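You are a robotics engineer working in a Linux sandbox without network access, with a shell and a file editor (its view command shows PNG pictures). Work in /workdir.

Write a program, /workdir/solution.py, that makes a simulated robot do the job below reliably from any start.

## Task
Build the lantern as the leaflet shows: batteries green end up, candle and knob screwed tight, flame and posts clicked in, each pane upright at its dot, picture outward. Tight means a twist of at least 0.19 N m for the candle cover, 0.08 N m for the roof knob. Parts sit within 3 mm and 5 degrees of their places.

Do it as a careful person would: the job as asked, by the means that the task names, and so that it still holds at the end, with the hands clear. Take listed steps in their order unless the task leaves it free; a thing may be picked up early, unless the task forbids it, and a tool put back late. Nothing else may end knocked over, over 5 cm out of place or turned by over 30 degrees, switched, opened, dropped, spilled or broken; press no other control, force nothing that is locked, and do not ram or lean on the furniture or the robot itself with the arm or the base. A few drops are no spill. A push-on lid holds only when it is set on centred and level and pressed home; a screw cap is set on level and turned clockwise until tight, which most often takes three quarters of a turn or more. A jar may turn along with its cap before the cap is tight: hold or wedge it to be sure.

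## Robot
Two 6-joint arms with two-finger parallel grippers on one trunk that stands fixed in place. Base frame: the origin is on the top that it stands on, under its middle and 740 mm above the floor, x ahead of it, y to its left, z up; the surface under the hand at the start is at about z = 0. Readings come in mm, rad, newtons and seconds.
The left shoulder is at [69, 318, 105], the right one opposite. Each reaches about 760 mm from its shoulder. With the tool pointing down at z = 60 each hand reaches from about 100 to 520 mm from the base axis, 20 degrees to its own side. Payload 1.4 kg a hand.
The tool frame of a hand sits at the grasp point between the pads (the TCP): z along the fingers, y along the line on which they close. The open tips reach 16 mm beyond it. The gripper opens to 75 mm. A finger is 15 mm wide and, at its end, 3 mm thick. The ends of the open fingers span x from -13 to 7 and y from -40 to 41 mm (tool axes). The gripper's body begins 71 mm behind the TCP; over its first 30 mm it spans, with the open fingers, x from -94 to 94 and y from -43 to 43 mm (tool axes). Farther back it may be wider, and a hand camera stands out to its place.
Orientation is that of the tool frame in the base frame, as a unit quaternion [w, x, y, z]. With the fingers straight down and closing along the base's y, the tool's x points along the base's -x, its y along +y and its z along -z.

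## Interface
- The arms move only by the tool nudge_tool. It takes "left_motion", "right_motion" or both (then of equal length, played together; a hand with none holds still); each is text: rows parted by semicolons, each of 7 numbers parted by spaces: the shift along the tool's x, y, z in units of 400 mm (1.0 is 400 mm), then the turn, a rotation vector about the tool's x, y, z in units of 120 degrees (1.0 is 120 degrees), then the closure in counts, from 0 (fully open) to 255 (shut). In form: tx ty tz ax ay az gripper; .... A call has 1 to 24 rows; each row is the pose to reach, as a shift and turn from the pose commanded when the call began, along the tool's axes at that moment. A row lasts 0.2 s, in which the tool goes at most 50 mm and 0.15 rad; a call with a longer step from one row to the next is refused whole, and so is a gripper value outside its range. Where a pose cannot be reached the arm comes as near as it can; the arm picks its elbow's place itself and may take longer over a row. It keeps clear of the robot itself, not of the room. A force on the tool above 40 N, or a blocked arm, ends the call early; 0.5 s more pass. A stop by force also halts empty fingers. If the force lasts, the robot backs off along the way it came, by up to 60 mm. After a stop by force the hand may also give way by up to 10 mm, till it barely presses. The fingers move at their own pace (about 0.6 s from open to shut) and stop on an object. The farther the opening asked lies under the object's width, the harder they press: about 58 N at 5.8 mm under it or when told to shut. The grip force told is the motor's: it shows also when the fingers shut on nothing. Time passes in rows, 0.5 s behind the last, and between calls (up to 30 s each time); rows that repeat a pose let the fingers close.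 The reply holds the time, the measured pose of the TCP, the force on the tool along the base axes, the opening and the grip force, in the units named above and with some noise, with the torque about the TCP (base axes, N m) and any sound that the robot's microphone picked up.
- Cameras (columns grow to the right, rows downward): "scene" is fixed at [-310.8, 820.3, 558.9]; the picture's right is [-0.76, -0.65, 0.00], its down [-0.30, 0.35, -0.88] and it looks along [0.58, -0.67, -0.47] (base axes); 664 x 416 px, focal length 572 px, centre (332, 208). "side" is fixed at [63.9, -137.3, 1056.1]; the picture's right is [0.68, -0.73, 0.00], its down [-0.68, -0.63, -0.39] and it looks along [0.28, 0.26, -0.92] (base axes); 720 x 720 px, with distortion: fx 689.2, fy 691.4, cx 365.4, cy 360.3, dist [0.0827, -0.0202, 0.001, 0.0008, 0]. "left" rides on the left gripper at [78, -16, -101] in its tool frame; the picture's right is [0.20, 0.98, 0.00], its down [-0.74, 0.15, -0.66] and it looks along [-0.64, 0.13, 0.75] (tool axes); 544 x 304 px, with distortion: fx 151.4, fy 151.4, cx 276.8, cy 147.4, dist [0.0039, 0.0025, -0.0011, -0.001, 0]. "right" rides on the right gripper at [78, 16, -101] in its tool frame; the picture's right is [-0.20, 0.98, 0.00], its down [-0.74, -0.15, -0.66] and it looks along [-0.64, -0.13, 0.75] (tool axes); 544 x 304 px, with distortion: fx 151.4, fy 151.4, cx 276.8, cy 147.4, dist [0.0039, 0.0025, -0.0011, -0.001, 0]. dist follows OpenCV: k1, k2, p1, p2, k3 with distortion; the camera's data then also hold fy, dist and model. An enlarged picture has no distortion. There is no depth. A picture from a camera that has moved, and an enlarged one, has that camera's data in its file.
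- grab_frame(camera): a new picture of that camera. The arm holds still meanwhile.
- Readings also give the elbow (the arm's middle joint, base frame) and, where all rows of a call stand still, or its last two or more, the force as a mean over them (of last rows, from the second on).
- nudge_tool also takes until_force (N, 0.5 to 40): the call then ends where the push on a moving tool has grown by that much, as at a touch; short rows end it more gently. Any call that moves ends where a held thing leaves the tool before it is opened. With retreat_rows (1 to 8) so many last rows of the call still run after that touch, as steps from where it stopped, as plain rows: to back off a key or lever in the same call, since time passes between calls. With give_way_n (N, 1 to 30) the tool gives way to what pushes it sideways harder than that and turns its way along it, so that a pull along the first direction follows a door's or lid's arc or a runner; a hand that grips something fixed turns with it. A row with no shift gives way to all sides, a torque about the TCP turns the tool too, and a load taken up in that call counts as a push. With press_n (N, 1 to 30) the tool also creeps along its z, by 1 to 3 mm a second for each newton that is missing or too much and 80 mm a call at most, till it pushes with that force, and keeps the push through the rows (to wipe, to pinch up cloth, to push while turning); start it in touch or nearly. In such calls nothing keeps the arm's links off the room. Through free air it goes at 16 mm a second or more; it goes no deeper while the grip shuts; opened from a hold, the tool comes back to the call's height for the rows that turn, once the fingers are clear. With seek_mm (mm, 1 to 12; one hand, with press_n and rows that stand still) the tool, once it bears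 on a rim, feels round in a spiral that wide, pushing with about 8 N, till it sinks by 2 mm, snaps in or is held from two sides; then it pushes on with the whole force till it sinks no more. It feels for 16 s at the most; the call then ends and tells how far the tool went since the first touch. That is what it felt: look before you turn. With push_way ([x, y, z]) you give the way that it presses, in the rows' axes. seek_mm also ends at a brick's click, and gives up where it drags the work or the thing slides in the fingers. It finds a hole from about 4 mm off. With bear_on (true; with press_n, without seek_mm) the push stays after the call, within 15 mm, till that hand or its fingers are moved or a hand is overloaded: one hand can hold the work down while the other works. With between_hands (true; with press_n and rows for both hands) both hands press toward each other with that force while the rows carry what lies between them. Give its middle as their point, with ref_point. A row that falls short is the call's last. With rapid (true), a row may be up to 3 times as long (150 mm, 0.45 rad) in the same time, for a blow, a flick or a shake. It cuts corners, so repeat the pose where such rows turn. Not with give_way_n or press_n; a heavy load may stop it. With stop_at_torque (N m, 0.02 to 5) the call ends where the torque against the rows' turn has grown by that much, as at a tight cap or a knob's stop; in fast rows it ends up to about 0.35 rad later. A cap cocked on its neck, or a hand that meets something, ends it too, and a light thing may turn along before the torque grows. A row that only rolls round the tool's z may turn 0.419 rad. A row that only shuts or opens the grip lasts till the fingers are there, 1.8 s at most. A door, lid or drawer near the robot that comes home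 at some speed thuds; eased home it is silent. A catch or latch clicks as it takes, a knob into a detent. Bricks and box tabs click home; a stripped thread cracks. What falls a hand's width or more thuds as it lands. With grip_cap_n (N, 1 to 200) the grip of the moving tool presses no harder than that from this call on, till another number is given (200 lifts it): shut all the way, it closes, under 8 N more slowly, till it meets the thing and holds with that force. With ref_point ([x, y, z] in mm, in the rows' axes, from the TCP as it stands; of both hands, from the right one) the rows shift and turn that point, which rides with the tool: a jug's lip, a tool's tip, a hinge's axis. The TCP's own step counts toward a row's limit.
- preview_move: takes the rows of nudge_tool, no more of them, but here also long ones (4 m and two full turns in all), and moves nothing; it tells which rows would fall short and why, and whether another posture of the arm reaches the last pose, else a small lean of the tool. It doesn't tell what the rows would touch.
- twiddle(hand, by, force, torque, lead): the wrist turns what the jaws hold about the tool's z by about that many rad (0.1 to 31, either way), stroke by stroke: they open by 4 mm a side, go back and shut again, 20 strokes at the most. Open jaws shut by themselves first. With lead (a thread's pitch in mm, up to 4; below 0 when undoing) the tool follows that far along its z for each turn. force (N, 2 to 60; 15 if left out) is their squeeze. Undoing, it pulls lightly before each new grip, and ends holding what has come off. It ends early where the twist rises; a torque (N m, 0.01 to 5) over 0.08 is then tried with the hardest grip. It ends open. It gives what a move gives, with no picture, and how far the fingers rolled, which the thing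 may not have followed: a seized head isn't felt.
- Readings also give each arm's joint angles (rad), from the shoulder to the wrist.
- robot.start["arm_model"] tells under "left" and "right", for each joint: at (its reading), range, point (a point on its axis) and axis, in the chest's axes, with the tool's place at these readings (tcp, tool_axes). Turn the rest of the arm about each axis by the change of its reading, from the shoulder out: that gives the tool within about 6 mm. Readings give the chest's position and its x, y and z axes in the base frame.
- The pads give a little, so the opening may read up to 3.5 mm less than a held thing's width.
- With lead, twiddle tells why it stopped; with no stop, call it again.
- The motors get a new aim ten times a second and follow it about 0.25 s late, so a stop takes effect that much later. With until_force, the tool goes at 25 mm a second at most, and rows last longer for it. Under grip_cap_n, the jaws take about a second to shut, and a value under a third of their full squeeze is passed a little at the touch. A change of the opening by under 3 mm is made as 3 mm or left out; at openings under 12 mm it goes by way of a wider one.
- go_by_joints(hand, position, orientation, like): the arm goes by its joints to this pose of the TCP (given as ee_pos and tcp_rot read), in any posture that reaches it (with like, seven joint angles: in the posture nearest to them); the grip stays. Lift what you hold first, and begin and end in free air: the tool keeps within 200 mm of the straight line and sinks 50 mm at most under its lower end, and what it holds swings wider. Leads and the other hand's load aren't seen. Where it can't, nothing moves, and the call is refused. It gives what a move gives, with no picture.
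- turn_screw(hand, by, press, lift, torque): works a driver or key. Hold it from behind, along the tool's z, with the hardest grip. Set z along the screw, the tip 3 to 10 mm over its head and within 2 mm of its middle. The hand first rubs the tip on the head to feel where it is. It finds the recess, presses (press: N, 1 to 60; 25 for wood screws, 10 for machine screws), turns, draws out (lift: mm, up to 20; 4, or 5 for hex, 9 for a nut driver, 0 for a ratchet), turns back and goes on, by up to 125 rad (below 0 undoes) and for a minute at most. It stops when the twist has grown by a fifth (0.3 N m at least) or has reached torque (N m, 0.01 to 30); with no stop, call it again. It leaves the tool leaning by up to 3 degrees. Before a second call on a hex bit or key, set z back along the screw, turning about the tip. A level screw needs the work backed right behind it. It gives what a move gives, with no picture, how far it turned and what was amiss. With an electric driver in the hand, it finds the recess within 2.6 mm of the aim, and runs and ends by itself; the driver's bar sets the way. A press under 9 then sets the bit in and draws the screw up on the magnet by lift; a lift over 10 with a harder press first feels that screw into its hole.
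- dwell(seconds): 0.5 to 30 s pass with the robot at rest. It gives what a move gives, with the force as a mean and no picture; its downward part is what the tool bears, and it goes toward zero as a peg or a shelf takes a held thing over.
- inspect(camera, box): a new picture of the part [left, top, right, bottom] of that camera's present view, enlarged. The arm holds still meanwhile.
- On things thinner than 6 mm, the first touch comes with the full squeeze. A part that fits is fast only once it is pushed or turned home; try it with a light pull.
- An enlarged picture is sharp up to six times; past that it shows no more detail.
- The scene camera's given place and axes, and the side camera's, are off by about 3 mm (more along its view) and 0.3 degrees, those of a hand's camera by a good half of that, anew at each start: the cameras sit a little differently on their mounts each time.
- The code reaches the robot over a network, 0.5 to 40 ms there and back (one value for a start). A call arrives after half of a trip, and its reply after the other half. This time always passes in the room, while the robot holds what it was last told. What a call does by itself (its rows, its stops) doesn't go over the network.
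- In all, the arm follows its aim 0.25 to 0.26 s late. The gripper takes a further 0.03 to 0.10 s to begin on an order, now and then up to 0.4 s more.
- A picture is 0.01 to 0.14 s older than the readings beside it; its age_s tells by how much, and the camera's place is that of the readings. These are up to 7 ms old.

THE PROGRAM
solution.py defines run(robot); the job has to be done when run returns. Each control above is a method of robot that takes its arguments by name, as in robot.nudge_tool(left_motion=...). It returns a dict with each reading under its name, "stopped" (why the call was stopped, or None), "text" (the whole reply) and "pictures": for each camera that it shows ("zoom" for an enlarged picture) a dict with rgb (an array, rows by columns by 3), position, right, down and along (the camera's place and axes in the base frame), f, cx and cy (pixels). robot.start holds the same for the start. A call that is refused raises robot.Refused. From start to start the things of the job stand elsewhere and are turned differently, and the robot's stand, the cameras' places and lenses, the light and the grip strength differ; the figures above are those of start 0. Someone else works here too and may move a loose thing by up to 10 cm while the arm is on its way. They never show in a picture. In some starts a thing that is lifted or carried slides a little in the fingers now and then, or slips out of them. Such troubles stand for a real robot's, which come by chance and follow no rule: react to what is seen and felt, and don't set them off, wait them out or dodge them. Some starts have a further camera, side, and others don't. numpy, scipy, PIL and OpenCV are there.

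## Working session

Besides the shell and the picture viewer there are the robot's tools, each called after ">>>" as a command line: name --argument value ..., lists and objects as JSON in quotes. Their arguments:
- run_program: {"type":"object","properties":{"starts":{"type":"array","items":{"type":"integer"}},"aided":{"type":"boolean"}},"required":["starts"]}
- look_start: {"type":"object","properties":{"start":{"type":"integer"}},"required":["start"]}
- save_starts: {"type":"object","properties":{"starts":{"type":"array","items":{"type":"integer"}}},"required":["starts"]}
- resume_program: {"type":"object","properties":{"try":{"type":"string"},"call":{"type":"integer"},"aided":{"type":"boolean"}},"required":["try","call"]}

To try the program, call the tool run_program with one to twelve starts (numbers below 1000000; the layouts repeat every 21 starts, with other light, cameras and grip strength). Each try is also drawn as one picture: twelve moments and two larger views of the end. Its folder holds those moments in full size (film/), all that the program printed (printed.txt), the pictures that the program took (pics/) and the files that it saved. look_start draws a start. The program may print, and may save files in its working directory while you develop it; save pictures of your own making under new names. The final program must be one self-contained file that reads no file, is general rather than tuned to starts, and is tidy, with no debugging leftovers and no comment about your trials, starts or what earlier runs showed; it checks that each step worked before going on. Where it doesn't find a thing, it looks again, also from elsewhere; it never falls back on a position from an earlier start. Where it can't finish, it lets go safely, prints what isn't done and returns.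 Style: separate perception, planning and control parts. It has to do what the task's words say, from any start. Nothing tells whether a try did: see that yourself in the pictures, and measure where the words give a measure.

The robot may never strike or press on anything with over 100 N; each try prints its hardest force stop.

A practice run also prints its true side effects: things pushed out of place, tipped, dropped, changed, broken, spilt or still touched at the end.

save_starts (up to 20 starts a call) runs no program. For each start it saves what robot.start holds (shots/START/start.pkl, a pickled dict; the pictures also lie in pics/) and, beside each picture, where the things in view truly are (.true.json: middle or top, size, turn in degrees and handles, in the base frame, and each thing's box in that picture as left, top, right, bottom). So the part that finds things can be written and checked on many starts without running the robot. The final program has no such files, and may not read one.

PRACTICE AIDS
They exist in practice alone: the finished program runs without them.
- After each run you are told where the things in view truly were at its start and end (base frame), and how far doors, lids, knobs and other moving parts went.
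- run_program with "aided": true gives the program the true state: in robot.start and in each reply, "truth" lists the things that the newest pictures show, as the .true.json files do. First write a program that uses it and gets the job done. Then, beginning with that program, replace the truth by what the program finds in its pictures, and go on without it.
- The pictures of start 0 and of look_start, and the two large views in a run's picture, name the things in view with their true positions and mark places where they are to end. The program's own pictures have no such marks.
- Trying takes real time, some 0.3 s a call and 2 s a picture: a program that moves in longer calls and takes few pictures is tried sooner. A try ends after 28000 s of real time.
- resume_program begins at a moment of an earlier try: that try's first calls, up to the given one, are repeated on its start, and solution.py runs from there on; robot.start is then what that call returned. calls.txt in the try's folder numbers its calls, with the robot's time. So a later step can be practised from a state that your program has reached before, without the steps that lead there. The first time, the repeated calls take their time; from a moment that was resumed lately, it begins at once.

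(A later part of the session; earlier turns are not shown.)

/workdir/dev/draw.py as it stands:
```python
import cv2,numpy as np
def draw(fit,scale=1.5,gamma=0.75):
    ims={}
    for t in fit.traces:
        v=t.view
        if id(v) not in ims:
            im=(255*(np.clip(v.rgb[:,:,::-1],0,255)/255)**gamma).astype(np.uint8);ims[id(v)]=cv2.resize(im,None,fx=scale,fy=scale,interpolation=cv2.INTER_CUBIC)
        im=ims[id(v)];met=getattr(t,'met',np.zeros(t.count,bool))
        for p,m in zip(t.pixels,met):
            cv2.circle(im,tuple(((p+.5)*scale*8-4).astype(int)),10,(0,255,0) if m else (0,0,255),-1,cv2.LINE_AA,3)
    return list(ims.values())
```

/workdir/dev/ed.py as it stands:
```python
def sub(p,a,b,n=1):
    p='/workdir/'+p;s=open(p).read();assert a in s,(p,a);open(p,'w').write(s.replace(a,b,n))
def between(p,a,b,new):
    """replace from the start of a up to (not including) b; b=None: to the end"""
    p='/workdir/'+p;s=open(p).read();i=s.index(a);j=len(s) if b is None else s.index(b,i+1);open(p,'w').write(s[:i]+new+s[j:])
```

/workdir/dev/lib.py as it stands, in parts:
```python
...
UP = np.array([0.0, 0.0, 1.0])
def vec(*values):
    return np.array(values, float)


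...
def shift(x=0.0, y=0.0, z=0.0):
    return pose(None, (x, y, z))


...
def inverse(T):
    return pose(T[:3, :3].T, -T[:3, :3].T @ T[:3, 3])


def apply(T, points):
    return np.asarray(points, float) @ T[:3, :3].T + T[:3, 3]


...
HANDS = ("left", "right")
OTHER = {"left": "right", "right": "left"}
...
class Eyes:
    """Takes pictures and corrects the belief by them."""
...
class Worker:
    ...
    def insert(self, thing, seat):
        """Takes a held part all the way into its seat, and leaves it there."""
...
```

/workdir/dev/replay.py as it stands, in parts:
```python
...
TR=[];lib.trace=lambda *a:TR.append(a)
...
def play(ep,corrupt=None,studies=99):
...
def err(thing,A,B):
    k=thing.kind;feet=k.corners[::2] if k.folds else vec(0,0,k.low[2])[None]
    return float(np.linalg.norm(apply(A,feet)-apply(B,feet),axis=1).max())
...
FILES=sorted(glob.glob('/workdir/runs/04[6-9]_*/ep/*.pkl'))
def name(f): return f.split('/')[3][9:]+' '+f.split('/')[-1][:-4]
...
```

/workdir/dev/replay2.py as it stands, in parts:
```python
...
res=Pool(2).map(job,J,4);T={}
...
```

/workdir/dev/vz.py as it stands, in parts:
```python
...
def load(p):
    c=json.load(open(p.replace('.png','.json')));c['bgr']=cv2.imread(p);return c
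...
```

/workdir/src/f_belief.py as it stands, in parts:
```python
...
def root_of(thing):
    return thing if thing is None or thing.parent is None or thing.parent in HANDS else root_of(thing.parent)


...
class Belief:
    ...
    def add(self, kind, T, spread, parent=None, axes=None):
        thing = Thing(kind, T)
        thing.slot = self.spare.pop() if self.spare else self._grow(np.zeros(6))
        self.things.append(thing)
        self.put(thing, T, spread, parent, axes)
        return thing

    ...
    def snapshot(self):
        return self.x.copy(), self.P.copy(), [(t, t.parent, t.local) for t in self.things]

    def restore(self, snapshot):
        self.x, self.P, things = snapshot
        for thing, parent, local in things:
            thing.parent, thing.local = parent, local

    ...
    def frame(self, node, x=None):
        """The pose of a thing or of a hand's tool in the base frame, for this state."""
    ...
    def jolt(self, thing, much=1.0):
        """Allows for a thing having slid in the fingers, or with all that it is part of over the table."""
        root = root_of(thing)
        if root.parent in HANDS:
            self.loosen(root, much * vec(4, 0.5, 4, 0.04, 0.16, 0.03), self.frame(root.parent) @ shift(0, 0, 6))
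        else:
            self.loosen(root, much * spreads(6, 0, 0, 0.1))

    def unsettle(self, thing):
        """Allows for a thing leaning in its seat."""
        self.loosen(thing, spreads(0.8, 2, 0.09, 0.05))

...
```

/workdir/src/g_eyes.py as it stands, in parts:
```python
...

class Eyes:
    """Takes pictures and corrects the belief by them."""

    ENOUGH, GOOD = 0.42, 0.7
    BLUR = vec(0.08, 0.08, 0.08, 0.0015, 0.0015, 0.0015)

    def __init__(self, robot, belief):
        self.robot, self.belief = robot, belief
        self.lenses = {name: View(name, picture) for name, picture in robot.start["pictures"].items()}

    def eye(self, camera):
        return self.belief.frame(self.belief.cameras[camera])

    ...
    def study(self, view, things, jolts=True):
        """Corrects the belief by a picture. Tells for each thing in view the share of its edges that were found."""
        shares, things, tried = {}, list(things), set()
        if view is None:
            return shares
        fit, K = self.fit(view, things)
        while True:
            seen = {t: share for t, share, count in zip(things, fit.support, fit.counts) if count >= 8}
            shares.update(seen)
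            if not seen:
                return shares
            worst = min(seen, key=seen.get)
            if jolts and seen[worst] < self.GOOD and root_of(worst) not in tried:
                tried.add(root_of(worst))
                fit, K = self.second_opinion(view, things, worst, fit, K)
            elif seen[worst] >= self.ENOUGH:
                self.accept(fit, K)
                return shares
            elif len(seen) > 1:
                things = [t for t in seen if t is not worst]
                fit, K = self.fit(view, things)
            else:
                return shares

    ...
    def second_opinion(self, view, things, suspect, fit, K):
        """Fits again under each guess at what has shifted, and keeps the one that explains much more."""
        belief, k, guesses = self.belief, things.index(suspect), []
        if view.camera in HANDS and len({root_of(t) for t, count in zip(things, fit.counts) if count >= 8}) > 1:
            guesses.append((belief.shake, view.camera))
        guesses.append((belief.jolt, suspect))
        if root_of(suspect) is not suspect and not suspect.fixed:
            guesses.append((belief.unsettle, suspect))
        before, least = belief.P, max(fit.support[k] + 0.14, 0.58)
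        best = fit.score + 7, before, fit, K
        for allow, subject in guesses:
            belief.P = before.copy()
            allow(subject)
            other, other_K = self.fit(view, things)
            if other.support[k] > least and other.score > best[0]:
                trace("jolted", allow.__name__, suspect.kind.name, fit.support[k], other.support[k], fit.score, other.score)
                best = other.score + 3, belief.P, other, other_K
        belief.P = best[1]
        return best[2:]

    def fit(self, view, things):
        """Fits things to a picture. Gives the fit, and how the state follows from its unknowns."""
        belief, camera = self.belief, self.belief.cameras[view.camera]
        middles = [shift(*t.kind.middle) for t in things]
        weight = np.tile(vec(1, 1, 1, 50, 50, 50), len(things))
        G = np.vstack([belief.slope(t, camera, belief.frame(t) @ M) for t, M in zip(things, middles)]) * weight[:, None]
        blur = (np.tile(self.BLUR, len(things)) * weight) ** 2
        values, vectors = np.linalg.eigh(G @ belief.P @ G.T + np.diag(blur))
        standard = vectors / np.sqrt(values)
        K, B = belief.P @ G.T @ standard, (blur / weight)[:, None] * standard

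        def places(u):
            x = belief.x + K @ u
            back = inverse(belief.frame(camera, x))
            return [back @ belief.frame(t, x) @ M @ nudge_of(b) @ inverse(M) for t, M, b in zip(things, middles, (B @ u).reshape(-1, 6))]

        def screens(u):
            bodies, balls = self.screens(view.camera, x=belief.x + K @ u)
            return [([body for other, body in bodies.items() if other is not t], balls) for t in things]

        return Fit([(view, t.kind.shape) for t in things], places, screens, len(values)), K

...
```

```bash
cd /workdir/dev && grep -n "snapshot\|restore" ../src/*.py | grep -v "def " ; python - <<'E'
import pickle,numpy as np
R=pickle.load(open('/tmp/w/res.pkl','rb'))
for (f,d,an),r in R:
    k=f[:-4].split('_')[-1]
    if (k=='post' and d in (0,12)) or (k=='pane' and d in(0,20)):
        print(f.split('/')[3][9:],f.split('/')[-1][:-4],d,round(an),np.round(r[0],1),r[1],r[2])
E
```

```text
../src/f_belief.py:88:        self.x, self.P, things = snapshot
../src/h_find.py:308:                before = belief.snapshot()
../src/h_find.py:313:                belief.restore(before)
191 0432_post 0 0 [0.5 0.1 0.1 0. ] [0.92, 0.95, 0.92, 0.87] []
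191 0432_post 12 3 [14.6 11.5 11.3 11.3] [0.6, 0.63, 0.51, 0.66] ['jolt']
191 0506_post 0 0 [0.6 0.2 0.2 0.1] [0.87, 0.88, 0.85, 0.93] []
191 0506_post 12 -6 [14.2  8.5  8.2  8. ] [0.5, 0.72, 0.48, 0.72] ['jolt']
191 0590_giraffe_pane 0 0 [4.6 0.6 0.5 0.2] [0.89, 1.0, 0.93, 0.98] []
191 0590_giraffe_pane 20 -3 [24.2 24.3 24.4 24.5] [0.6, 0.45, 0.57, 0.47] []
191 0707_flower_pane 0 0 [1.6 0.2 0.2 0. ] [0.96, 0.98, 0.93, 0.97] []
191 0707_flower_pane 20 -7 [21.4  1.2  0.4  0.4] [0.81, 0.95, 0.95, 0.95] ['jolt', 'jolt']
192 0436_post 0 0 [0.5 0.1 0.1 0. ] [0.94, 0.79, 0.86, 0.82] []
192 0436_post 12 7 [13.  10.5 10.9 10.8] [0.59, 0.6, 0.49, 0.5] ['jolt']
192 0517_post 0 0 [0.4 0.2 0.1 0. ] [0.96, 0.91, 0.83, 0.86] []
192 0517_post 12 0 [12.4 12.3 12.4 12.4] [0.53, 0.68, 0.63, 0.72] []
192 0604_giraffe_pane 0 0 [0.7 0.3 0.3 0. ] [0.95, 0.98, 0.93, 0.98] []
192 0604_giraffe_pane 20 -8 [21.8  1.1  0.3  0.4] [0.8, 0.96, 0.93, 0.98] ['jolt', 'jolt']
192 0740_flower_pane 0 0 [0.9 0.1 0.1 0. ] [0.96, 0.98, 0.93, 0.98] []
192 0740_flower_pane 20 -1 [25.2  1.6  0.4  0.4] [0.86, 0.83, 0.96, 0.98] ['jolt', 'jolt']
193 0433_post 0 0 [0.3 0.3 0.2 0.1] [0.96, 0.8, 0.79, 0.76] []
193 0433_post 12 6 [13.6 10.3 10.7 10.5] [0.67, 0.62, 0.56, 0.65] ['jolt']
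193 0517_post 0 0 [0.7 0.4 0.4 0.3] [0.86, 0.88, 0.88, 0.77] []
193 0517_post 12 6 [14.7 11.  10.8 10.7] [0.55, 0.77, 0.49, 0.68] ['jolt']
193 0584_giraffe_pane 0 0 [1.4 0.3 0.2 0. ] [0.91, 0.99, 0.93, 0.99] []
193 0584_giraffe_pane 20 4 [23.3 21.4 21.5 21.2] [0.67, 0.52, 0.64, 0.58] []
193 0700_flower_pane 0 0 [1.3 0.4 0.3 0. ] [0.93, 0.97, 0.93, 0.99] []
193 0700_flower_pane 20 1 [25.5  6.4  6.1  6.1] [0.8, 0.74, 0.8, 0.78] ['jolt']
194 0394_post 0 0 [0.8 0.3 0.3 0. ] [0.94, 0.98, 0.9, 1.0] []
194 0394_post 12 0 [12.2 11.6 11.7 11.6] [0.52, 0.68, 0.62, 0.7] []
194 0479_post 0 0 [0.6 0.2 0.2 0. ] [0.92, 0.86, 0.86, 0.89] []
194 0479_post 12 -5 [14.1 10.5 10.3 10.3] [0.56, 0.74, 0.68, 0.74] ['jolt']
194 0571_giraffe_pane 0 0 [1.5 0.2 0.2 0. ] [0.91, 1.0, 0.95, 0.99] []
194 0571_giraffe_pane 20 7 [27.3 27.3 27.6 27.6] [0.76, 0.11, 0.82, 0.13] []
194 0686_flower_pane 0 0 [1.4 0.5 0.3 0. ] [0.95, 1.0, 0.96, 1.0] []
194 0686_flower_pane 20 -7 [24.2 21.1 26.2 26.2] [0.59, 0.54, 0.84, 0.08] ['jolt']
195 0419_post 0 0 [0.6 0.3 0.  0. ] [0.83, 0.93, 0.86, 0.91] []
195 0419_post 12 -1 [7.3 6.  5.  3.7] [0.72, 0.71, 0.75, 0.71] ['jolt', 'jolt']
195 0499_post 0 0 [0.5 0.3 0.3 0. ] [0.98, 0.9, 0.86, 0.88] []
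195 0499_post 12 1 [12.  11.8 11.8 11.9] [0.46, 0.64, 0.48, 0.67] []
195 0607_giraffe_pane 0 0 [1.2 0.3 0.3 0. ] [0.98, 1.0, 0.95, 1.0] []
195 0607_giraffe_pane 20 -6 [24.2  1.5  0.6  0.5] [0.86, 0.97, 0.96, 1.0] ['jolt', 'shake', 'jolt']
195 0721_flower_pane 0 0 [1.1 0.2 0.2 0. ] [0.94, 0.99, 0.94, 0.99] []
195 0721_flower_pane 20 -3 [25.9  2.1  1.9  1.4] [0.84, 0.97, 0.93, 0.99] ['jolt']
196 0422_post 0 0 [0.5 0.1 0.1 0.1] [0.98, 0.93, 0.94, 0.88] []
196 0422_post 12 0 [11.9 11.3 11.3 11.1] [0.49, 0.77, 0.56, 0.69] []
196 0499_post 0 0 [0.6 0.3 0.2 0.1] [0.82, 0.86, 0.86, 0.88] []
196 0499_post 12 -4 [12.9 12.7 12.8 12.6] [0.51, 0.68, 0.52, 0.67] []
196 0603_giraffe_pane 0 0 [1.5 0.3 0.2 0. ] [0.93, 1.0, 1.0, 1.0] []
196 0603_giraffe_pane 20 -5 [22.4  0.8  0.5  0.4] [0.78, 0.99, 1.0, 1.0] ['jolt', 'jolt']
196 0719_flower_pane 0 0 [10.2  0.6  0.2  0. ] [0.82, 1.0, 0.98, 0.99] ['shake', 'jolt']
196 0719_flower_pane 20 7 [36.2 36.2 36.6 36.6] [0.74, 0.06, 0.78, 0.05] []
198 0420_post 0 0 [0.5 0.3 0.2 0.2] [0.65, 0.67, 0.61, 0.89] []
198 0420_post 12 -1 [12.1 12.1 12.1 12.2] [0.55, 0.33, 0.59, 0.5] []
198 0497_post 0 0 [0.3 0.3 0.3 0.1] [0.58, 0.81, 0.59, 0.79] []
198 0497_post 12 3 [13.5 13.4 13.5 13.5] [0.6, 0.3, 0.66, 0.19] []
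198 0593_giraffe_pane 0 0 [1.6 0.2 0.1 0.1] [0.94, 0.99, 0.94, 0.99] []
198 0593_giraffe_pane 20 6 [24.8 15.8 15.9  1. ] [0.8, 0.62, 0.81, 0.97] ['jolt', 'jolt', 'jolt']
198 0727_flower_pane 0 0 [8.6 1.4 1.  0. ] [0.96, 0.96, 1.0, 1.0] ['jolt']
198 0727_flower_pane 20 -7 [22.  23.3 23.3 23.2] [0.84, 0.43, 0.87, 0.24] ['jolt']
199 0432_post 0 0 [0.8 0.1 0.1 0. ] [0.88, 0.88, 0.85, 0.83] []
199 0432_post 12 -1 [11.8 12.  12.1 12.1] [0.5, 0.6, 0.51, 0.68] []
199 0515_post 0 0 [0.5 0.1 0.2 0.1] [0.78, 0.9, 0.75, 0.83] []
199 0515_post 12 6 [16.4 11.3 10.7 10.8] [0.69, 0.73, 0.48, 0.67] ['jolt', 'jolt']
199 0590_giraffe_pane 0 0 [1.9 0.7 0.6 0.2] [0.98, 0.96, 0.91, 0.93] []
199 0590_giraffe_pane 20 -5 [22.9 22.9 22.7 22.7] [0.73, 0.27, 0.62, 0.21] []
199 0705_flower_pane 0 0 [1.4 0.3 0.4 0. ] [0.96, 0.97, 0.98, 0.95] []
199 0705_flower_pane 20 0 [27.1  1.5  0.9  1. ] [0.82, 0.79, 0.96, 0.95] ['jolt', 'jolt']
```

```bash
cd /workdir && cp -r src dev/src_ctx14 && python - <<'E'
import sys;sys.path.insert(0,'dev')
from ed import *
sub('src/f_belief.py','''        self.x, self.P, things = snapshot
        for thing''','''        self.x, self.P, things = snapshot[0].copy(), snapshot[1].copy(), snapshot[2]
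        for thing''')
sub('src/f_belief.py','''    def unsettle(self, thing):''','''    def slip(self, thing, depth):
        """Supposes that a held thing has slid down between the pads by about so much."""
        across = self.frame(thing.parent)[:3, 1]
        thing.local = inverse(self.frame(thing.parent)) @ shift(*(across * across[2] - UP) * depth) @ self.frame(thing)
        self.jolt(thing)

    def unsettle(self, thing):''')
sub('src/g_eyes.py','''    ENOUGH, GOOD = 0.42, 0.7
''','''    ENOUGH, GOOD, GOOD_IF_HELD = 0.42, 0.7, 0.85
''')
sub('src/g_eyes.py','''            if jolts and seen[worst] < self.GOOD and root_of(worst) not in tried:
                tried.add(root_of(worst))
                fit, K = self.second_opinion(view, things, worst, fit, K)
''','''            suspects = [t for t in seen if seen[t] < (self.GOOD_IF_HELD if t.parent in HANDS else self.GOOD) and root_of(t) not in tried]
            if jolts and suspects:
                suspect = min(suspects, key=seen.get)
                tried.add(root_of(suspect))
                fit, K = self.second_opinion(view, things, suspect, fit, K)
''')
between('src/g_eyes.py','''        if root_of(suspect) is not suspect and not suspect.fixed:''','''    def fit(self, view, things):''','''        if suspect.parent in HANDS:
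            guesses += [(belief.slip, suspect, depth) for depth in (8, 16)]
        if root_of(suspect) is not suspect and not suspect.fixed:
            guesses.append((belief.unsettle, suspect))
        before, least = belief.snapshot(), max(fit.support[k] + min(0.14, (1 - fit.support[k]) / 2), 0.58)
        best = fit.score + 7, before, fit, K
        for allow, *arguments in guesses:
            belief.restore(before)
            allow(*arguments)
            other, other_K = self.fit(view, things)
            if other.support[k] > least and other.score > best[0]:
                trace("jolted", allow.__name__, suspect.kind.name, fit.support[k], other.support[k], fit.score, other.score)
                best = other.score + 3, belief.snapshot(), other, other_K
        belief.restore(best[1])
        return best[2:]

''')
E
cat dev/ed.py; sed -n 100,130p src/g_eyes.py; cat dev/build.sh
```

```text
def sub(p,a,b,n=1):
    p='/workdir/'+p;s=open(p).read();assert a in s,(p,a);open(p,'w').write(s.replace(a,b,n))
def between(p,a,b,new):
    """replace from the start of a up to (not including) b; b=None: to the end"""
    p='/workdir/'+p;s=open(p).read();i=s.index(a);j=len(s) if b is None else s.index(b,i+1);open(p,'w').write(s[:i]+new+s[j:])
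        """Takes a fit into the belief; or only what it tells of some things."""
        change, gain = K @ fit.x, K @ (np.eye(len(fit.x)) - fit.cov) @ K.T
        if only:
            others = np.ones(len(change), bool)
            for thing in only:
                others[thing.slot] = False
            change[others], gain[np.ix_(others, others)] = 0, 0
        self.belief.correct(change, gain)

    def second_opinion(self, view, things, suspect, fit, K):
        """Fits again under each guess at what has shifted, and keeps the one that explains much more."""
        belief, k, guesses = self.belief, things.index(suspect), []
        if view.camera in HANDS and len({root_of(t) for t, count in zip(things, fit.counts) if count >= 8}) > 1:
            guesses.append((belief.shake, view.camera))
        guesses.append((belief.jolt, suspect))
        if suspect.parent in HANDS:
            guesses += [(belief.slip, suspect, depth) for depth in (8, 16)]
        if root_of(suspect) is not suspect and not suspect.fixed:
            guesses.append((belief.unsettle, suspect))
        before, least = belief.snapshot(), max(fit.support[k] + min(0.14, (1 - fit.support[k]) / 2), 0.58)
        best = fit.score + 7, before, fit, K
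        for allow, *arguments in guesses:
            belief.restore(before)
            allow(*arguments)
            other, other_K = self.fit(view, things)
            if other.support[k] > least and other.score > best[0]:
                trace("jolted", allow.__name__, suspect.kind.name, fit.support[k], other.support[k], fit.score, other.score)
                best = other.score + 3, belief.snapshot(), other, other_K
        belief.restore(best[1])
        return best[2:]

#!/bin/bash
cd /workdir; cat src/*.py > dev/lib.py
```

```bash
cd /workdir && dev/build.sh && cd dev && cp refs.pkl refs_old.pkl && time python replay2.py 2
```

```text
('battery', 0) 12 >2.5mm after each look [0 0 0 0] med 0.1 max 0.2 cpu 0.5
('battery', 3) 12 >2.5mm after each look [5 0 0 0] med 0.1 max 0.4 cpu 0.6
('battery', 6) 12 >2.5mm after each look [5 1 1 1] med 0.2 max 14.4 cpu 0.6
('battery', 10) 12 >2.5mm after each look [0 0 0 0] med 0.2 max 0.4 cpu 0.6
('cover', 0) 4 >2.5mm after each look [0 0 0 0] med 0.0 max 0.0 cpu 0.4
('cover', 5) 4 >2.5mm after each look [0 0 0 0] med 0.0 max 0.7 cpu 0.4
('cover', 10) 4 >2.5mm after each look [0 0 0 0] med 0.0 max 0.1 cpu 0.4
('cover', 16) 4 >2.5mm after each look [0 0 0 0] med 0.0 max 0.1 cpu 0.4
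('flame', 0) 4 >2.5mm after each look [0 0 0 0] med 0.1 max 0.5 cpu 0.9
('flame', 3) 4 >2.5mm after each look [0 0 0 0] med 0.2 max 0.3 cpu 1.1
('flame', 6) 4 >2.5mm after each look [0 0 0 0] med 0.1 max 0.5 cpu 1.2
('frame', 0) 4 >2.5mm after each look [0 0 0 0] med 0.1 max 0.1 cpu 0.7
('frame', 2) 4 >2.5mm after each look [0 0 0 0] med 0.2 max 0.2 cpu 0.6
('frame', 4) 4 >2.5mm after each look [0 0 0 0] med 0.4 max 0.7 cpu 0.9
('knob', 0) 4 >2.5mm after each look [0 0 0 0] med 0.1 max 0.1 cpu 0.3
('knob', 3) 4 >2.5mm after each look [0 0 0 0] med 0.2 max 0.3 cpu 0.4
('knob', 6) 4 >2.5mm after each look [0 0 0 0] med 0.1 max 0.2 cpu 0.4
('pane', 0) 16 >2.5mm after each look [2 0 0 0] med 0.0 max 0.2 cpu 0.5
('pane', 5) 16 >2.5mm after each look [11  3  1  0] med 0.5 max 1.8 cpu 1.0
('pane', 10) 16 >2.5mm after each look [5 0 0 0] med 0.1 max 1.6 cpu 1.0
('pane', 15) 16 >2.5mm after each look [5 1 0 0] med 0.1 max 1.7 cpu 0.9
('pane', 20) 16 >2.5mm after each look [5 0 0 0] med 0.1 max 1.3 cpu 1.0
('post', 0) 16 >2.5mm after each look [0 0 0 0] med 0.1 max 0.3 cpu 0.3
('post', 4) 16 >2.5mm after each look [2 1 0 0] med 0.2 max 2.0 cpu 0.4
('post', 8) 16 >2.5mm after each look [4 1 0 0] med 0.2 max 1.0 cpu 0.5
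('post', 12) 16 >2.5mm after each look [4 1 1 0] med 0.2 max 2.2 cpu 0.5
('post', 18) 16 >2.5mm after each look [6 4 2 1] med 0.2 max 18.3 cpu 0.5
('roof', 0) 4 >2.5mm after each look [0 0 0 0] med 0.1 max 0.1 cpu 0.9
('roof', 4) 4 >2.5mm after each look [0 0 0 0] med 0.3 max 0.5 cpu 1.1
('roof', 8) 4 >2.5mm after each look [0 0 0 0] med 0.1 max 0.2 cpu 1.2
real	1m30.680s
user	2m57.285s
sys	0m0.932s
```

```bash
cd /workdir/dev && time python replay2.py 1 | awk '{print}' | grep -v "\[0 0 0 0\]"; python - <<'E'
import pickle,numpy as np
R=pickle.load(open('/tmp/w/res.pkl','rb'))
for (f,d,an),r in R:
    if r[0][-1]>2.5 or (d==0 and (r[2] or r[0][-1]>0.6)):
        print(f.split('/')[3][9:],f.split('/')[-1][:-4],d,round(an),np.round(r[0],1),r[1],r[2])
E
```

```text
('battery', 0) 24 >2.5mm after each look [1 0 0 0] med 0.1 max 2.0 cpu 0.5
('battery', 3) 24 >2.5mm after each look [6 0 0 0] med 0.2 max 2.1 cpu 0.5
('battery', 6) 24 >2.5mm after each look [6 1 1 1] med 0.2 max 14.4 cpu 0.6
('battery', 10) 24 >2.5mm after each look [2 0 0 0] med 0.2 max 2.1 cpu 0.6
('flame', 6) 8 >2.5mm after each look [2 0 0 0] med 0.2 max 2.3 cpu 1.0
('pane', 0) 32 >2.5mm after each look [4 0 1 0] med 0.0 max 1.6 cpu 0.6
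('pane', 5) 32 >2.5mm after each look [24  4  3  0] med 0.4 max 2.0 cpu 1.0
('pane', 10) 32 >2.5mm after each look [16  1  1  0] med 0.2 max 1.6 cpu 1.0
('pane', 15) 32 >2.5mm after each look [12  1  1  0] med 0.1 max 1.7 cpu 1.0
('pane', 20) 32 >2.5mm after each look [9 0 1 0] med 0.1 max 1.5 cpu 1.0
('post', 4) 32 >2.5mm after each look [12  7  5  5] med 0.4 max 18.8 cpu 0.5
('post', 8) 32 >2.5mm after each look [11  5  3  3] med 0.3 max 11.0 cpu 0.5
('post', 12) 32 >2.5mm after each look [10  3  2  1] med 0.3 max 6.0 cpu 0.5
('post', 18) 32 >2.5mm after each look [14  6  4  3] med 0.3 max 18.3 cpu 0.5
191 0138_battery 6 -7 [13.9 13.9 14.4 14.4] [0.75, 0.19, 0.73, 0.08] ['jolt', 'slip']
191 0468_post 4 -2 [4.4 3.3 4.  2.6] [0.78, 0.78, 0.79, 0.94] ['slip', 'jolt', 'jolt']
191 0541_post 4 -3 [11.1 11.1 11.1 18.8] [0.81, 0.33, 0.72, 0.87] ['slip', 'slip']
191 0541_post 8 0 [11.4  9.8 10.  10.1] [0.81, 0.44, 0.71, 0.49] ['slip', 'slip']
192 0565_post 8 -4 [10.4 12.1 10.9 11. ] [0.78, 0.63, 0.6, 0.69] ['slip', 'slip', 'jolt']
192 0565_post 18 -1 [18.4 18.5 18.5  9.5] [0.73, 0.63, 0.73, 0.74] ['slip']
193 0644_fish_pane 0 0 [11.6  1.2 11.9  1.6] [0.87, 0.97, 0.87, 1.0] ['jolt', 'jolt', 'jolt']
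195 0540_post 4 5 [5.4 4.6 4.6 4.5] [0.73, 0.79, 0.66, 0.83] []
195 0826_top_frame 0 0 [0.4 0.2 0.2 0.1] [0.96, 0.94, 0.97, 0.96] ['jolt']
196 0719_flower_pane 0 0 [2.1 0.4 0.2 0.2] [0.93, 1.0, 0.96, 1.0] ['jolt']
196 0866_roof 0 0 [0.2 0.2 0.2 1.9] [0.91, 0.9, 0.99, 1.0] ['jolt']
198 0420_post 18 2 [18.4 18.4 18.3 18.3] [0.71, 0.33, 0.77, 0.25] []
198 0462_post 4 1 [4.9 7.  5.9 5.9] [0.67, 0.93, 0.7, 0.89] ['jolt', 'slip']
198 0462_post 8 4 [2.6 2.7 2.6 2.5] [0.8, 0.91, 0.67, 0.87] ['slip']
198 0462_post 12 0 [12.3  7.   6.   6. ] [0.51, 0.89, 0.7, 0.87] ['jolt', 'slip']
198 0462_post 18 -1 [2.8 2.9 2.9 2.8] [0.8, 0.93, 0.62, 0.87] ['slip']
198 0533_post 4 3 [4.1 3.  3.  2.8] [0.75, 0.76, 0.56, 0.68] []
198 0660_fish_pane 0 0 [12.3  0.9  0.3  0.2] [0.89, 0.97, 0.91, 1.0] ['jolt']
198 0727_flower_pane 0 0 [8.6 1.4 1.  0. ] [0.96, 0.96, 1.0, 1.0] ['jolt']
199 0226_battery 0 0 [1.9 0.1 0.3 2. ] [1.0, 0.85, 0.95, 0.88] ['jolt']
real	3m5.804s
user	6m4.159s
sys	0m1.541s
```

```bash
cd /workdir/dev && sed -n 1,200p harness.py | head -120
```

```text
"""dev: logging wrappers, checkpoints"""
import os,pickle,time,sys,copy
import numpy as np,cv2
import lib
from draw import draw
np.set_printoptions(precision=2,suppress=True,linewidth=220)
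LOG=open('log.txt','a');T0=time.time()
def log(*a):
    print(*a,file=LOG);LOG.flush()
class Wrap:
    calls=0;sim=0
    def __init__(s,r,n=0): s.r=r;s.start=r.start;s.Refused=r.Refused;Wrap.calls=n;s.truth=None
    def __getattr__(s,name):
        f=getattr(s.r,name)
        def g(**k):
            Wrap.calls+=1
            out=f(**k)
            if out.get('truth'): s.truth=out['truth']
            if 'time_s' in out: Wrap.sim=out['time_s']
            if name not in('inspect','grab_frame'):
                h=k.get('hand') or ('left' if 'left_motion' in k else 'right');rows=k.get(h+'_motion','').count(';')+1
                txt=' | '.join(l for l in out['text'].split('\n') if l.strip() and not l.startswith(('stops so far','left_','right_','time_s','chest','left joints','right joints')))
                log(f"  c{Wrap.calls} t{Wrap.sim:.1f} {name} {h} rows{rows}",{a:b for a,b in k.items() if a not in('left_motion','right_motion','hand','position','orientation')} or '','pos',out[h+'_ee_pos'],'F',out[h+'_force'],'M',out[h+'_ft_torque'],'w',out[h+'_width'],out[h+'_grip_force'],'STOP '+out['stopped'] if out['stopped'] else '',txt[:400])
            return out
        return g
lib.trace=lambda *a:log('    ',*[np.array(x) if isinstance(x,tuple) else x for x in a])
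KEEP=[];SAVE={'views':False,'pics':True}
_fit=lib.Eyes.fit;_study=lib.Eyes.study;N=[0];FITS=[]
def fit(self,view,things):
    f,K=_fit(self,view,things);FITS.append((f,list(things)));return f,K
def study(self,view,things,*a,**k):
    FITS.clear();out=_study(self,view,things,*a,**k)
    if FITS:
        N[0]+=1;f,th=FITS[-1];name=f'{Wrap.calls:04d}_{N[0]:03d}'
        log(f'  v{name} {view.camera} f{view.focal[0]:.0f}',' '.join(f'{t.kind.name}:{s:.2f}' for t,s in out.items()),'n',FITS[0][0].counts,'chi %.1f'%(f.x@f.x))
        if SAVE['pics']:
            os.makedirs('dbg',exist_ok=True);ims=[draw(g,1.3)[0] for g in([FITS[0][0]])];cv2.imwrite(f'dbg/{name}.jpg',ims[0])
        if SAVE['views']:
            os.makedirs('views',exist_ok=True);f,th=FITS[0];v=copy.copy(view);v.rgb=v.rgb.astype(np.uint8)
            pickle.dump((v,[(t.kind.name,T,s,c,sc) for t,T,s,c,sc in zip(th,f.places(f.x),f.support,f.counts,f.screens(f.x))]),open(f'views/{name}.pkl','wb'))
    return out
lib.Eyes.fit=fit;lib.Eyes.study=study

# ---- checkpoints
import io
def _kinds():
    K={k.name:k for k in vars(lib).values() if isinstance(k,lib.Kind)};K.update({k.name:k for k in lib.PANES.values()})
    K.update({f'finger{s}':k for s,k in lib.FINGER_KINDS.items()});return K
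class _P(pickle.Pickler):
    def persistent_id(s,o):
        if isinstance(o,lib.Kind): return next(n for n,k in s.K.items() if k is o)
        if isinstance(o,Wrap): return '#robot'
class _U(pickle.Unpickler):
    def persistent_load(s,n): return s.robot if n=='#robot' else s.K[n]
def checkpoint(state,label):
    os.makedirs('cp',exist_ok=True)
    with open(f'cp/{Wrap.calls}.pkl','wb') as f:
        p=_P(f);p.K=_kinds();p.dump(state)
    log(f'=== CP {Wrap.calls} t{Wrap.sim:.0f} real{time.time()-T0:.0f} cpu{time.process_time():.0f} {label}')
def load(path,robot=None):
    u=_U(open(path,'rb'));u.K=_kinds();u.robot=robot;return u.load()
def resumed(robot):
    """state from dev/resume.txt ('run call') if this is a resumed try"""
    if robot.start.get('time_s',1)==0: return None
    run,call=open('/workdir/dev/resume.txt').read().split()[:2];Wrap.calls=int(call)
    log('RESUMED',run,call);return load(f'/workdir/runs/{run}/cp/{call}.pkl',robot)
_play=lib.Arms.play
def play(self,hand,aims,*a,**k):
    out=_play(self,hand,aims,*a,**k);F=lib.arm_foot(hand)
    LAG.append((hand,self.aim[hand]-self.belief.q[hand]));return out
LAG=[];lib.Arms.play=play
```

```bash
cd /workdir/dev && cat > replay3.py <<'E'
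from replay import *
from draw import draw
R=pickle.load(open('/workdir/dev/refs.pkl','rb'))
f=[f for f in FILES if name(f)==sys.argv[1]][0];d,an=float(sys.argv[2]),float(sys.argv[3]);n=int(sys.argv[4])
ims=[]
def fit(self,view,things):
    f,K=harness._fit(self,view,things);print(view.camera,np.round(f.support,2),f.counts,round(f.score,1),'chi',round(f.x@f.x,1));ims.append(draw(f,1.3)[0]);return f,K
lib.Eyes.fit=fit
thing,out,sh=play(pickle.load(open(f,'rb')),(d,an),n)
print([round(err(thing,o,R[f][0][-1]),1) for o in out],TR)
for o in out: print(apply(inverse(R[f][0][-1])@o,vec(0,0,thing.kind.low[2])).round(1),apply(inverse(R[f][0][-1])@o,vec(0,0,thing.kind.high[2])).round(1))
ims=[ims[int(k)] for k in sys.argv[5:]]
if ims:
    ims+=[ims[0]*0]*(len(ims)%2);cv2.imwrite('/workdir/view/m.png',np.vstack([np.hstack([cv2.resize(i,ims[0].shape[1::-1]) for i in ims[k:k+2]]) for k in range(0,len(ims),2)]))
E
python replay3.py "193 0644_fish_pane" 0 0 3 0 2
```

```text
left [0.87 0.98 0.83 0.85 0.92 0.85] [53, 46, 30, 33, 61, 40] 233.3 chi 2.7
right [0.42 1.   1.   0.96 0.94 1.  ] [43, 25, 4, 50, 66, 4] 159.1 chi 7.7
right [0.29 1.   1.   0.98 0.88 1.  ] [42, 25, 4, 50, 66, 4] 149.1 chi 11.6
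right [0.98 1.   1.   0.96 0.89 1.  ] [40, 25, 4, 50, 66, 4] 178.3 chi 2.9
right [0.85 1.   1.   0.96 0.88 1.  ] [40, 25, 4, 50, 66, 4] 172.2 chi 3.3
right [0.82 1.   1.   0.96 0.89 1.  ] [40, 25, 4, 50, 66, 4] 170.4 chi 10.5
left [0.73 0.91 0.75 0.72 0.92 0.87] [55, 22, 24, 32, 59, 38] 187.4 chi 2.5
left [0.71 0.95 0.75 0.77 0.9  0.84] [56, 22, 24, 31, 59, 38] 187.5 chi 1.8
left [0.87 0.91 0.75 0.72 0.92 0.87] [53, 22, 24, 39, 59, 38] 198.1 chi 3.7
left [0.69 0.91 0.75 0.72 0.92 0.87] [52, 22, 24, 32, 59, 38] 183.4 chi 2.3
left [0.64 0.91 0.75 0.75 0.92 0.87] [50, 22, 24, 32, 59, 38] 180.2 chi 3.2
[9.7, 11.6, 1.2, 11.9] [('jolted', 'jolt', 'fish pane', 0.4186046511627907, 0.975, np.float64(159.0871105911619), np.float64(178.28571902357018)), ('jolted', 'jolt', 'fish pane', 0.7272727272727273, 0.8679245283018868, np.float64(187.37822265439567), np.float64(198.0790338857352))]
[7.2 2.  3.6] [ -0.5  -0.6 111.9]
[8.9 2.1 4. ] [ -0.5  -0.6 112.1]
[-0.   0.7  1.1] [ -0.3  -0.  109.7]
[9.8 2.  3.5] [  0.8  -0.5 111.8]
```

View /workdir/view/m.png

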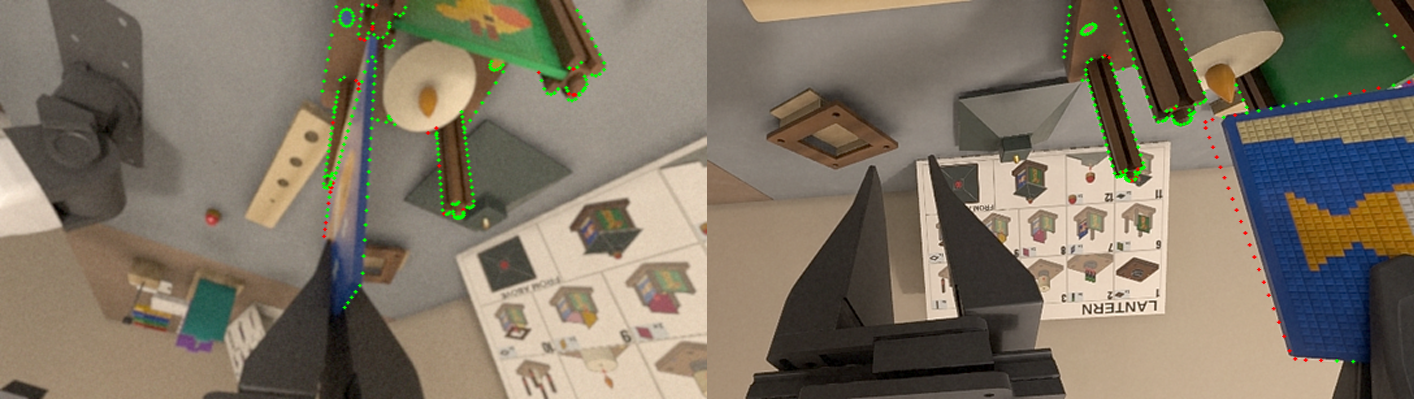

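```bash
cd /workdir && python - <<'E'
import sys;sys.path.insert(0,'dev')
from ed import *
sub('src/g_eyes.py','''            suspects = [t for t in seen if seen[t] < (self.GOOD_IF_HELD if t.parent in HANDS else self.GOOD) and root_of(t) not in tried]
''','''            suspects = [t for t in seen if seen[t] < (self.CLEAR if faces(view, t) else self.GOOD) and root_of(t) not in tried]
''')
sub('src/g_eyes.py','GOOD, GOOD_IF_HELD =','GOOD, CLEAR =')
sub('src/g_eyes.py','''        if suspect.parent in HANDS:
            guesses += [(belief.slip, suspect, depth) for depth in (8, 16)]''','''        if faces(view, suspect):
            guesses += [(belief.slip, suspect, depth) for depth in (-8, 8, 16)]''')
sub('src/g_eyes.py','''class Eyes:''','''def faces(view, thing):
    """Whether a picture is one hand's view of what the other holds, which shows a slide in the fingers best."""
    return view.camera in HANDS and thing.parent == OTHER[view.camera]


class Eyes:''')
E
cat > dev/res.py <<'E'
import pickle,numpy as np
R=pickle.load(open('/tmp/w/res.pkl','rb'))
for (f,d,an),r in R:
    if r[0][-1]>2.5 or (d==0 and (r[2] or r[0][-1]>0.6)):
        print(f.split('/')[3][9:],f.split('/')[-1][:-4],d,round(an),np.round(r[0],1),r[1],r[2])
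E
dev/build.sh; cd dev; python replay2.py 1 | grep -v "\[0 0 0 0\]"; python res.py
```

```text
('battery', 0) 24 >2.5mm after each look [1 0 0 0] med 0.1 max 2.0 cpu 0.4
('battery', 3) 24 >2.5mm after each look [7 0 0 0] med 0.2 max 1.6 cpu 0.4
('battery', 6) 24 >2.5mm after each look [7 0 0 0] med 0.2 max 2.0 cpu 0.5
('battery', 10) 24 >2.5mm after each look [22  1  1  0] med 0.3 max 1.5 cpu 0.6
('cover', 16) 8 >2.5mm after each look [8 0 0 0] med 0.1 max 0.2 cpu 0.6
('flame', 6) 8 >2.5mm after each look [4 1 0 0] med 0.2 max 2.3 cpu 0.8
('pane', 0) 32 >2.5mm after each look [5 0 0 0] med 0.0 max 0.6 cpu 0.6
('pane', 5) 32 >2.5mm after each look [32  5  4  2] med 0.7 max 3.0 cpu 0.9
('pane', 10) 32 >2.5mm after each look [31  1  0  0] med 0.4 max 1.2 cpu 1.1
('pane', 15) 32 >2.5mm after each look [32  2  0  0] med 0.3 max 1.3 cpu 1.1
('pane', 20) 32 >2.5mm after each look [32  3  1  1] med 0.3 max 8.0 cpu 1.3
('post', 4) 32 >2.5mm after each look [22 12  7  6] med 0.5 max 9.5 cpu 0.5
('post', 8) 32 >2.5mm after each look [25 11  3  2] med 0.5 max 10.4 cpu 0.5
('post', 12) 32 >2.5mm after each look [32 20  7  5] med 0.5 max 12.2 cpu 0.6
('post', 18) 32 >2.5mm after each look [32 16 10  6] med 0.5 max 18.3 cpu 0.5
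191 0468_post 4 -2 [5.4 5.6 5.7 5.7] [0.6, 0.67, 0.64, 0.65] []
191 0541_post 4 -3 [4.7 3.9 3.8 3.6] [0.6, 0.88, 0.58, 0.9] []
192 0565_post 18 -1 [18.4 18.5 18.5  9.5] [0.73, 0.63, 0.73, 0.74] ['slip']
192 0740_flower_pane 5 5 [7.7 3.6 3.4 3. ] [0.87, 0.98, 0.83, 0.98] ['shake']
193 0552_post 8 -3 [11.7 10.4 10.4 10.4] [0.5, 0.81, 0.48, 0.79] ['jolt']
193 0552_post 12 -5 [16.6 11.  11.3 11.1] [0.56, 0.77, 0.48, 0.79] ['jolt']
193 0552_post 18 6 [21.7 16.8 15.7  3.3] [0.6, 0.71, 0.71, 1.0] ['jolt', 'slip']
193 0644_fish_pane 0 0 [11.6  1.2  0.9  0.6] [0.87, 0.97, 0.73, 1.0] ['jolt']
195 0540_post 4 5 [5.4 4.6 4.6 4.5] [0.73, 0.79, 0.66, 0.83] []
195 0540_post 12 -2 [12.2 12.1 12.1 12.2] [0.63, 0.87, 0.62, 0.75] []
195 0540_post 18 -5 [20.8 16.3 16.7 16.8] [0.45, 0.72, 0.71, 0.65] ['jolt']
195 0826_top_frame 0 0 [0.4 0.2 0.2 0.1] [0.96, 0.94, 0.97, 0.96] ['jolt']
196 0663_fish_pane 5 5 [8.4 3.6 3.  2.6] [0.77, 1.0, 0.87, 1.0] ['jolt']
196 0719_flower_pane 0 0 [10.2  0.6  0.2  0. ] [0.82, 1.0, 0.98, 0.99] ['shake', 'jolt']
198 0420_post 4 -6 [9.6 9.6 9.5 9.5] [0.55, 0.35, 0.57, 0.18] []
198 0420_post 12 -1 [12.1 12.1 12.1 12.2] [0.55, 0.33, 0.59, 0.5] []
198 0420_post 18 2 [18.4 18.4 18.3 18.3] [0.71, 0.33, 0.77, 0.25] []
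198 0462_post 4 1 [4.9 7.  5.9 5.9] [0.67, 0.93, 0.7, 0.89] ['jolt', 'slip']
198 0462_post 8 4 [9.7 6.6 2.7 2.7] [0.61, 0.91, 0.76, 0.89] ['jolt']
198 0462_post 12 0 [12.3  7.   6.   6. ] [0.51, 0.89, 0.7, 0.87] ['jolt', 'slip']
198 0462_post 18 -1 [18.3  6.8  6.   6. ] [0.65, 0.89, 0.69, 0.87] ['slip']
198 0533_post 4 3 [4.1 3.  3.  2.8] [0.75, 0.76, 0.56, 0.68] []
198 0660_fish_pane 0 0 [12.3  0.9  0.3  0.2] [0.89, 0.97, 0.91, 1.0] ['jolt']
198 0727_flower_pane 0 0 [8.6 1.4 1.  0. ] [0.96, 0.96, 1.0, 1.0] ['jolt']
199 0226_battery 0 0 [1.9 0.1 0.3 2. ] [1.0, 0.85, 0.95, 0.88] ['jolt']
199 0432_post 12 -1 [11.8 12.  12.1  4.3] [0.5, 0.6, 0.51, 0.9] ['slip']
199 0515_post 18 7 [16.5 11.4 10.8 10.8] [0.71, 0.73, 0.44, 0.67] ['jolt', 'jolt']
199 0746_butterfly_pane 20 -6 [23.7  8.3  7.9  8. ] [0.89, 0.72, 0.88, 0.75] ['jolt', 'slip']
```

```bash
cd /workdir/dev && for a in "198 0420_post" "198 0462_post" "193 0552_post" "195 0540_post"; do python replay3.py "$a" 0 0 2 0 1 | head -3; cp ../view/m.png "/tmp/w/p_${a// /_}.png"; done; python -c "
import cv2,glob,numpy as np
cv2.imwrite('/workdir/view/m.png',np.vstack([cv2.imread(f) for f in sorted(glob.glob('/tmp/w/p_*post.png'))]))"
```

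```text
left [0.65 1.  ] [52, 18] 51.9 chi 0.4
left [0.69 1.  ] [49, 17] 50.9 chi 0.6
left [0.69 1.  ] [52, 18] 53.9 chi 0.6
left [0.8 1. ] [51, 80] 120.9 chi 0.4
right [0.83 0.9 ] [54, 51] 90.7 chi 1.1
right [0.89 0.86] [54, 51] 91.7 chi 1.1
left [0.86 0.98] [51, 60] 102.8 chi 0.9
right [0.86 0.97] [22, 68] 83.6 chi 5.8
[1.6, 1.4, 0.4] []
left [0.8  0.98] [45, 63] 97.9 chi 0.6
right [0.9 1. ] [21, 14] 32.7 chi 1.4
[1.8, 0.5, 0.3] []
```

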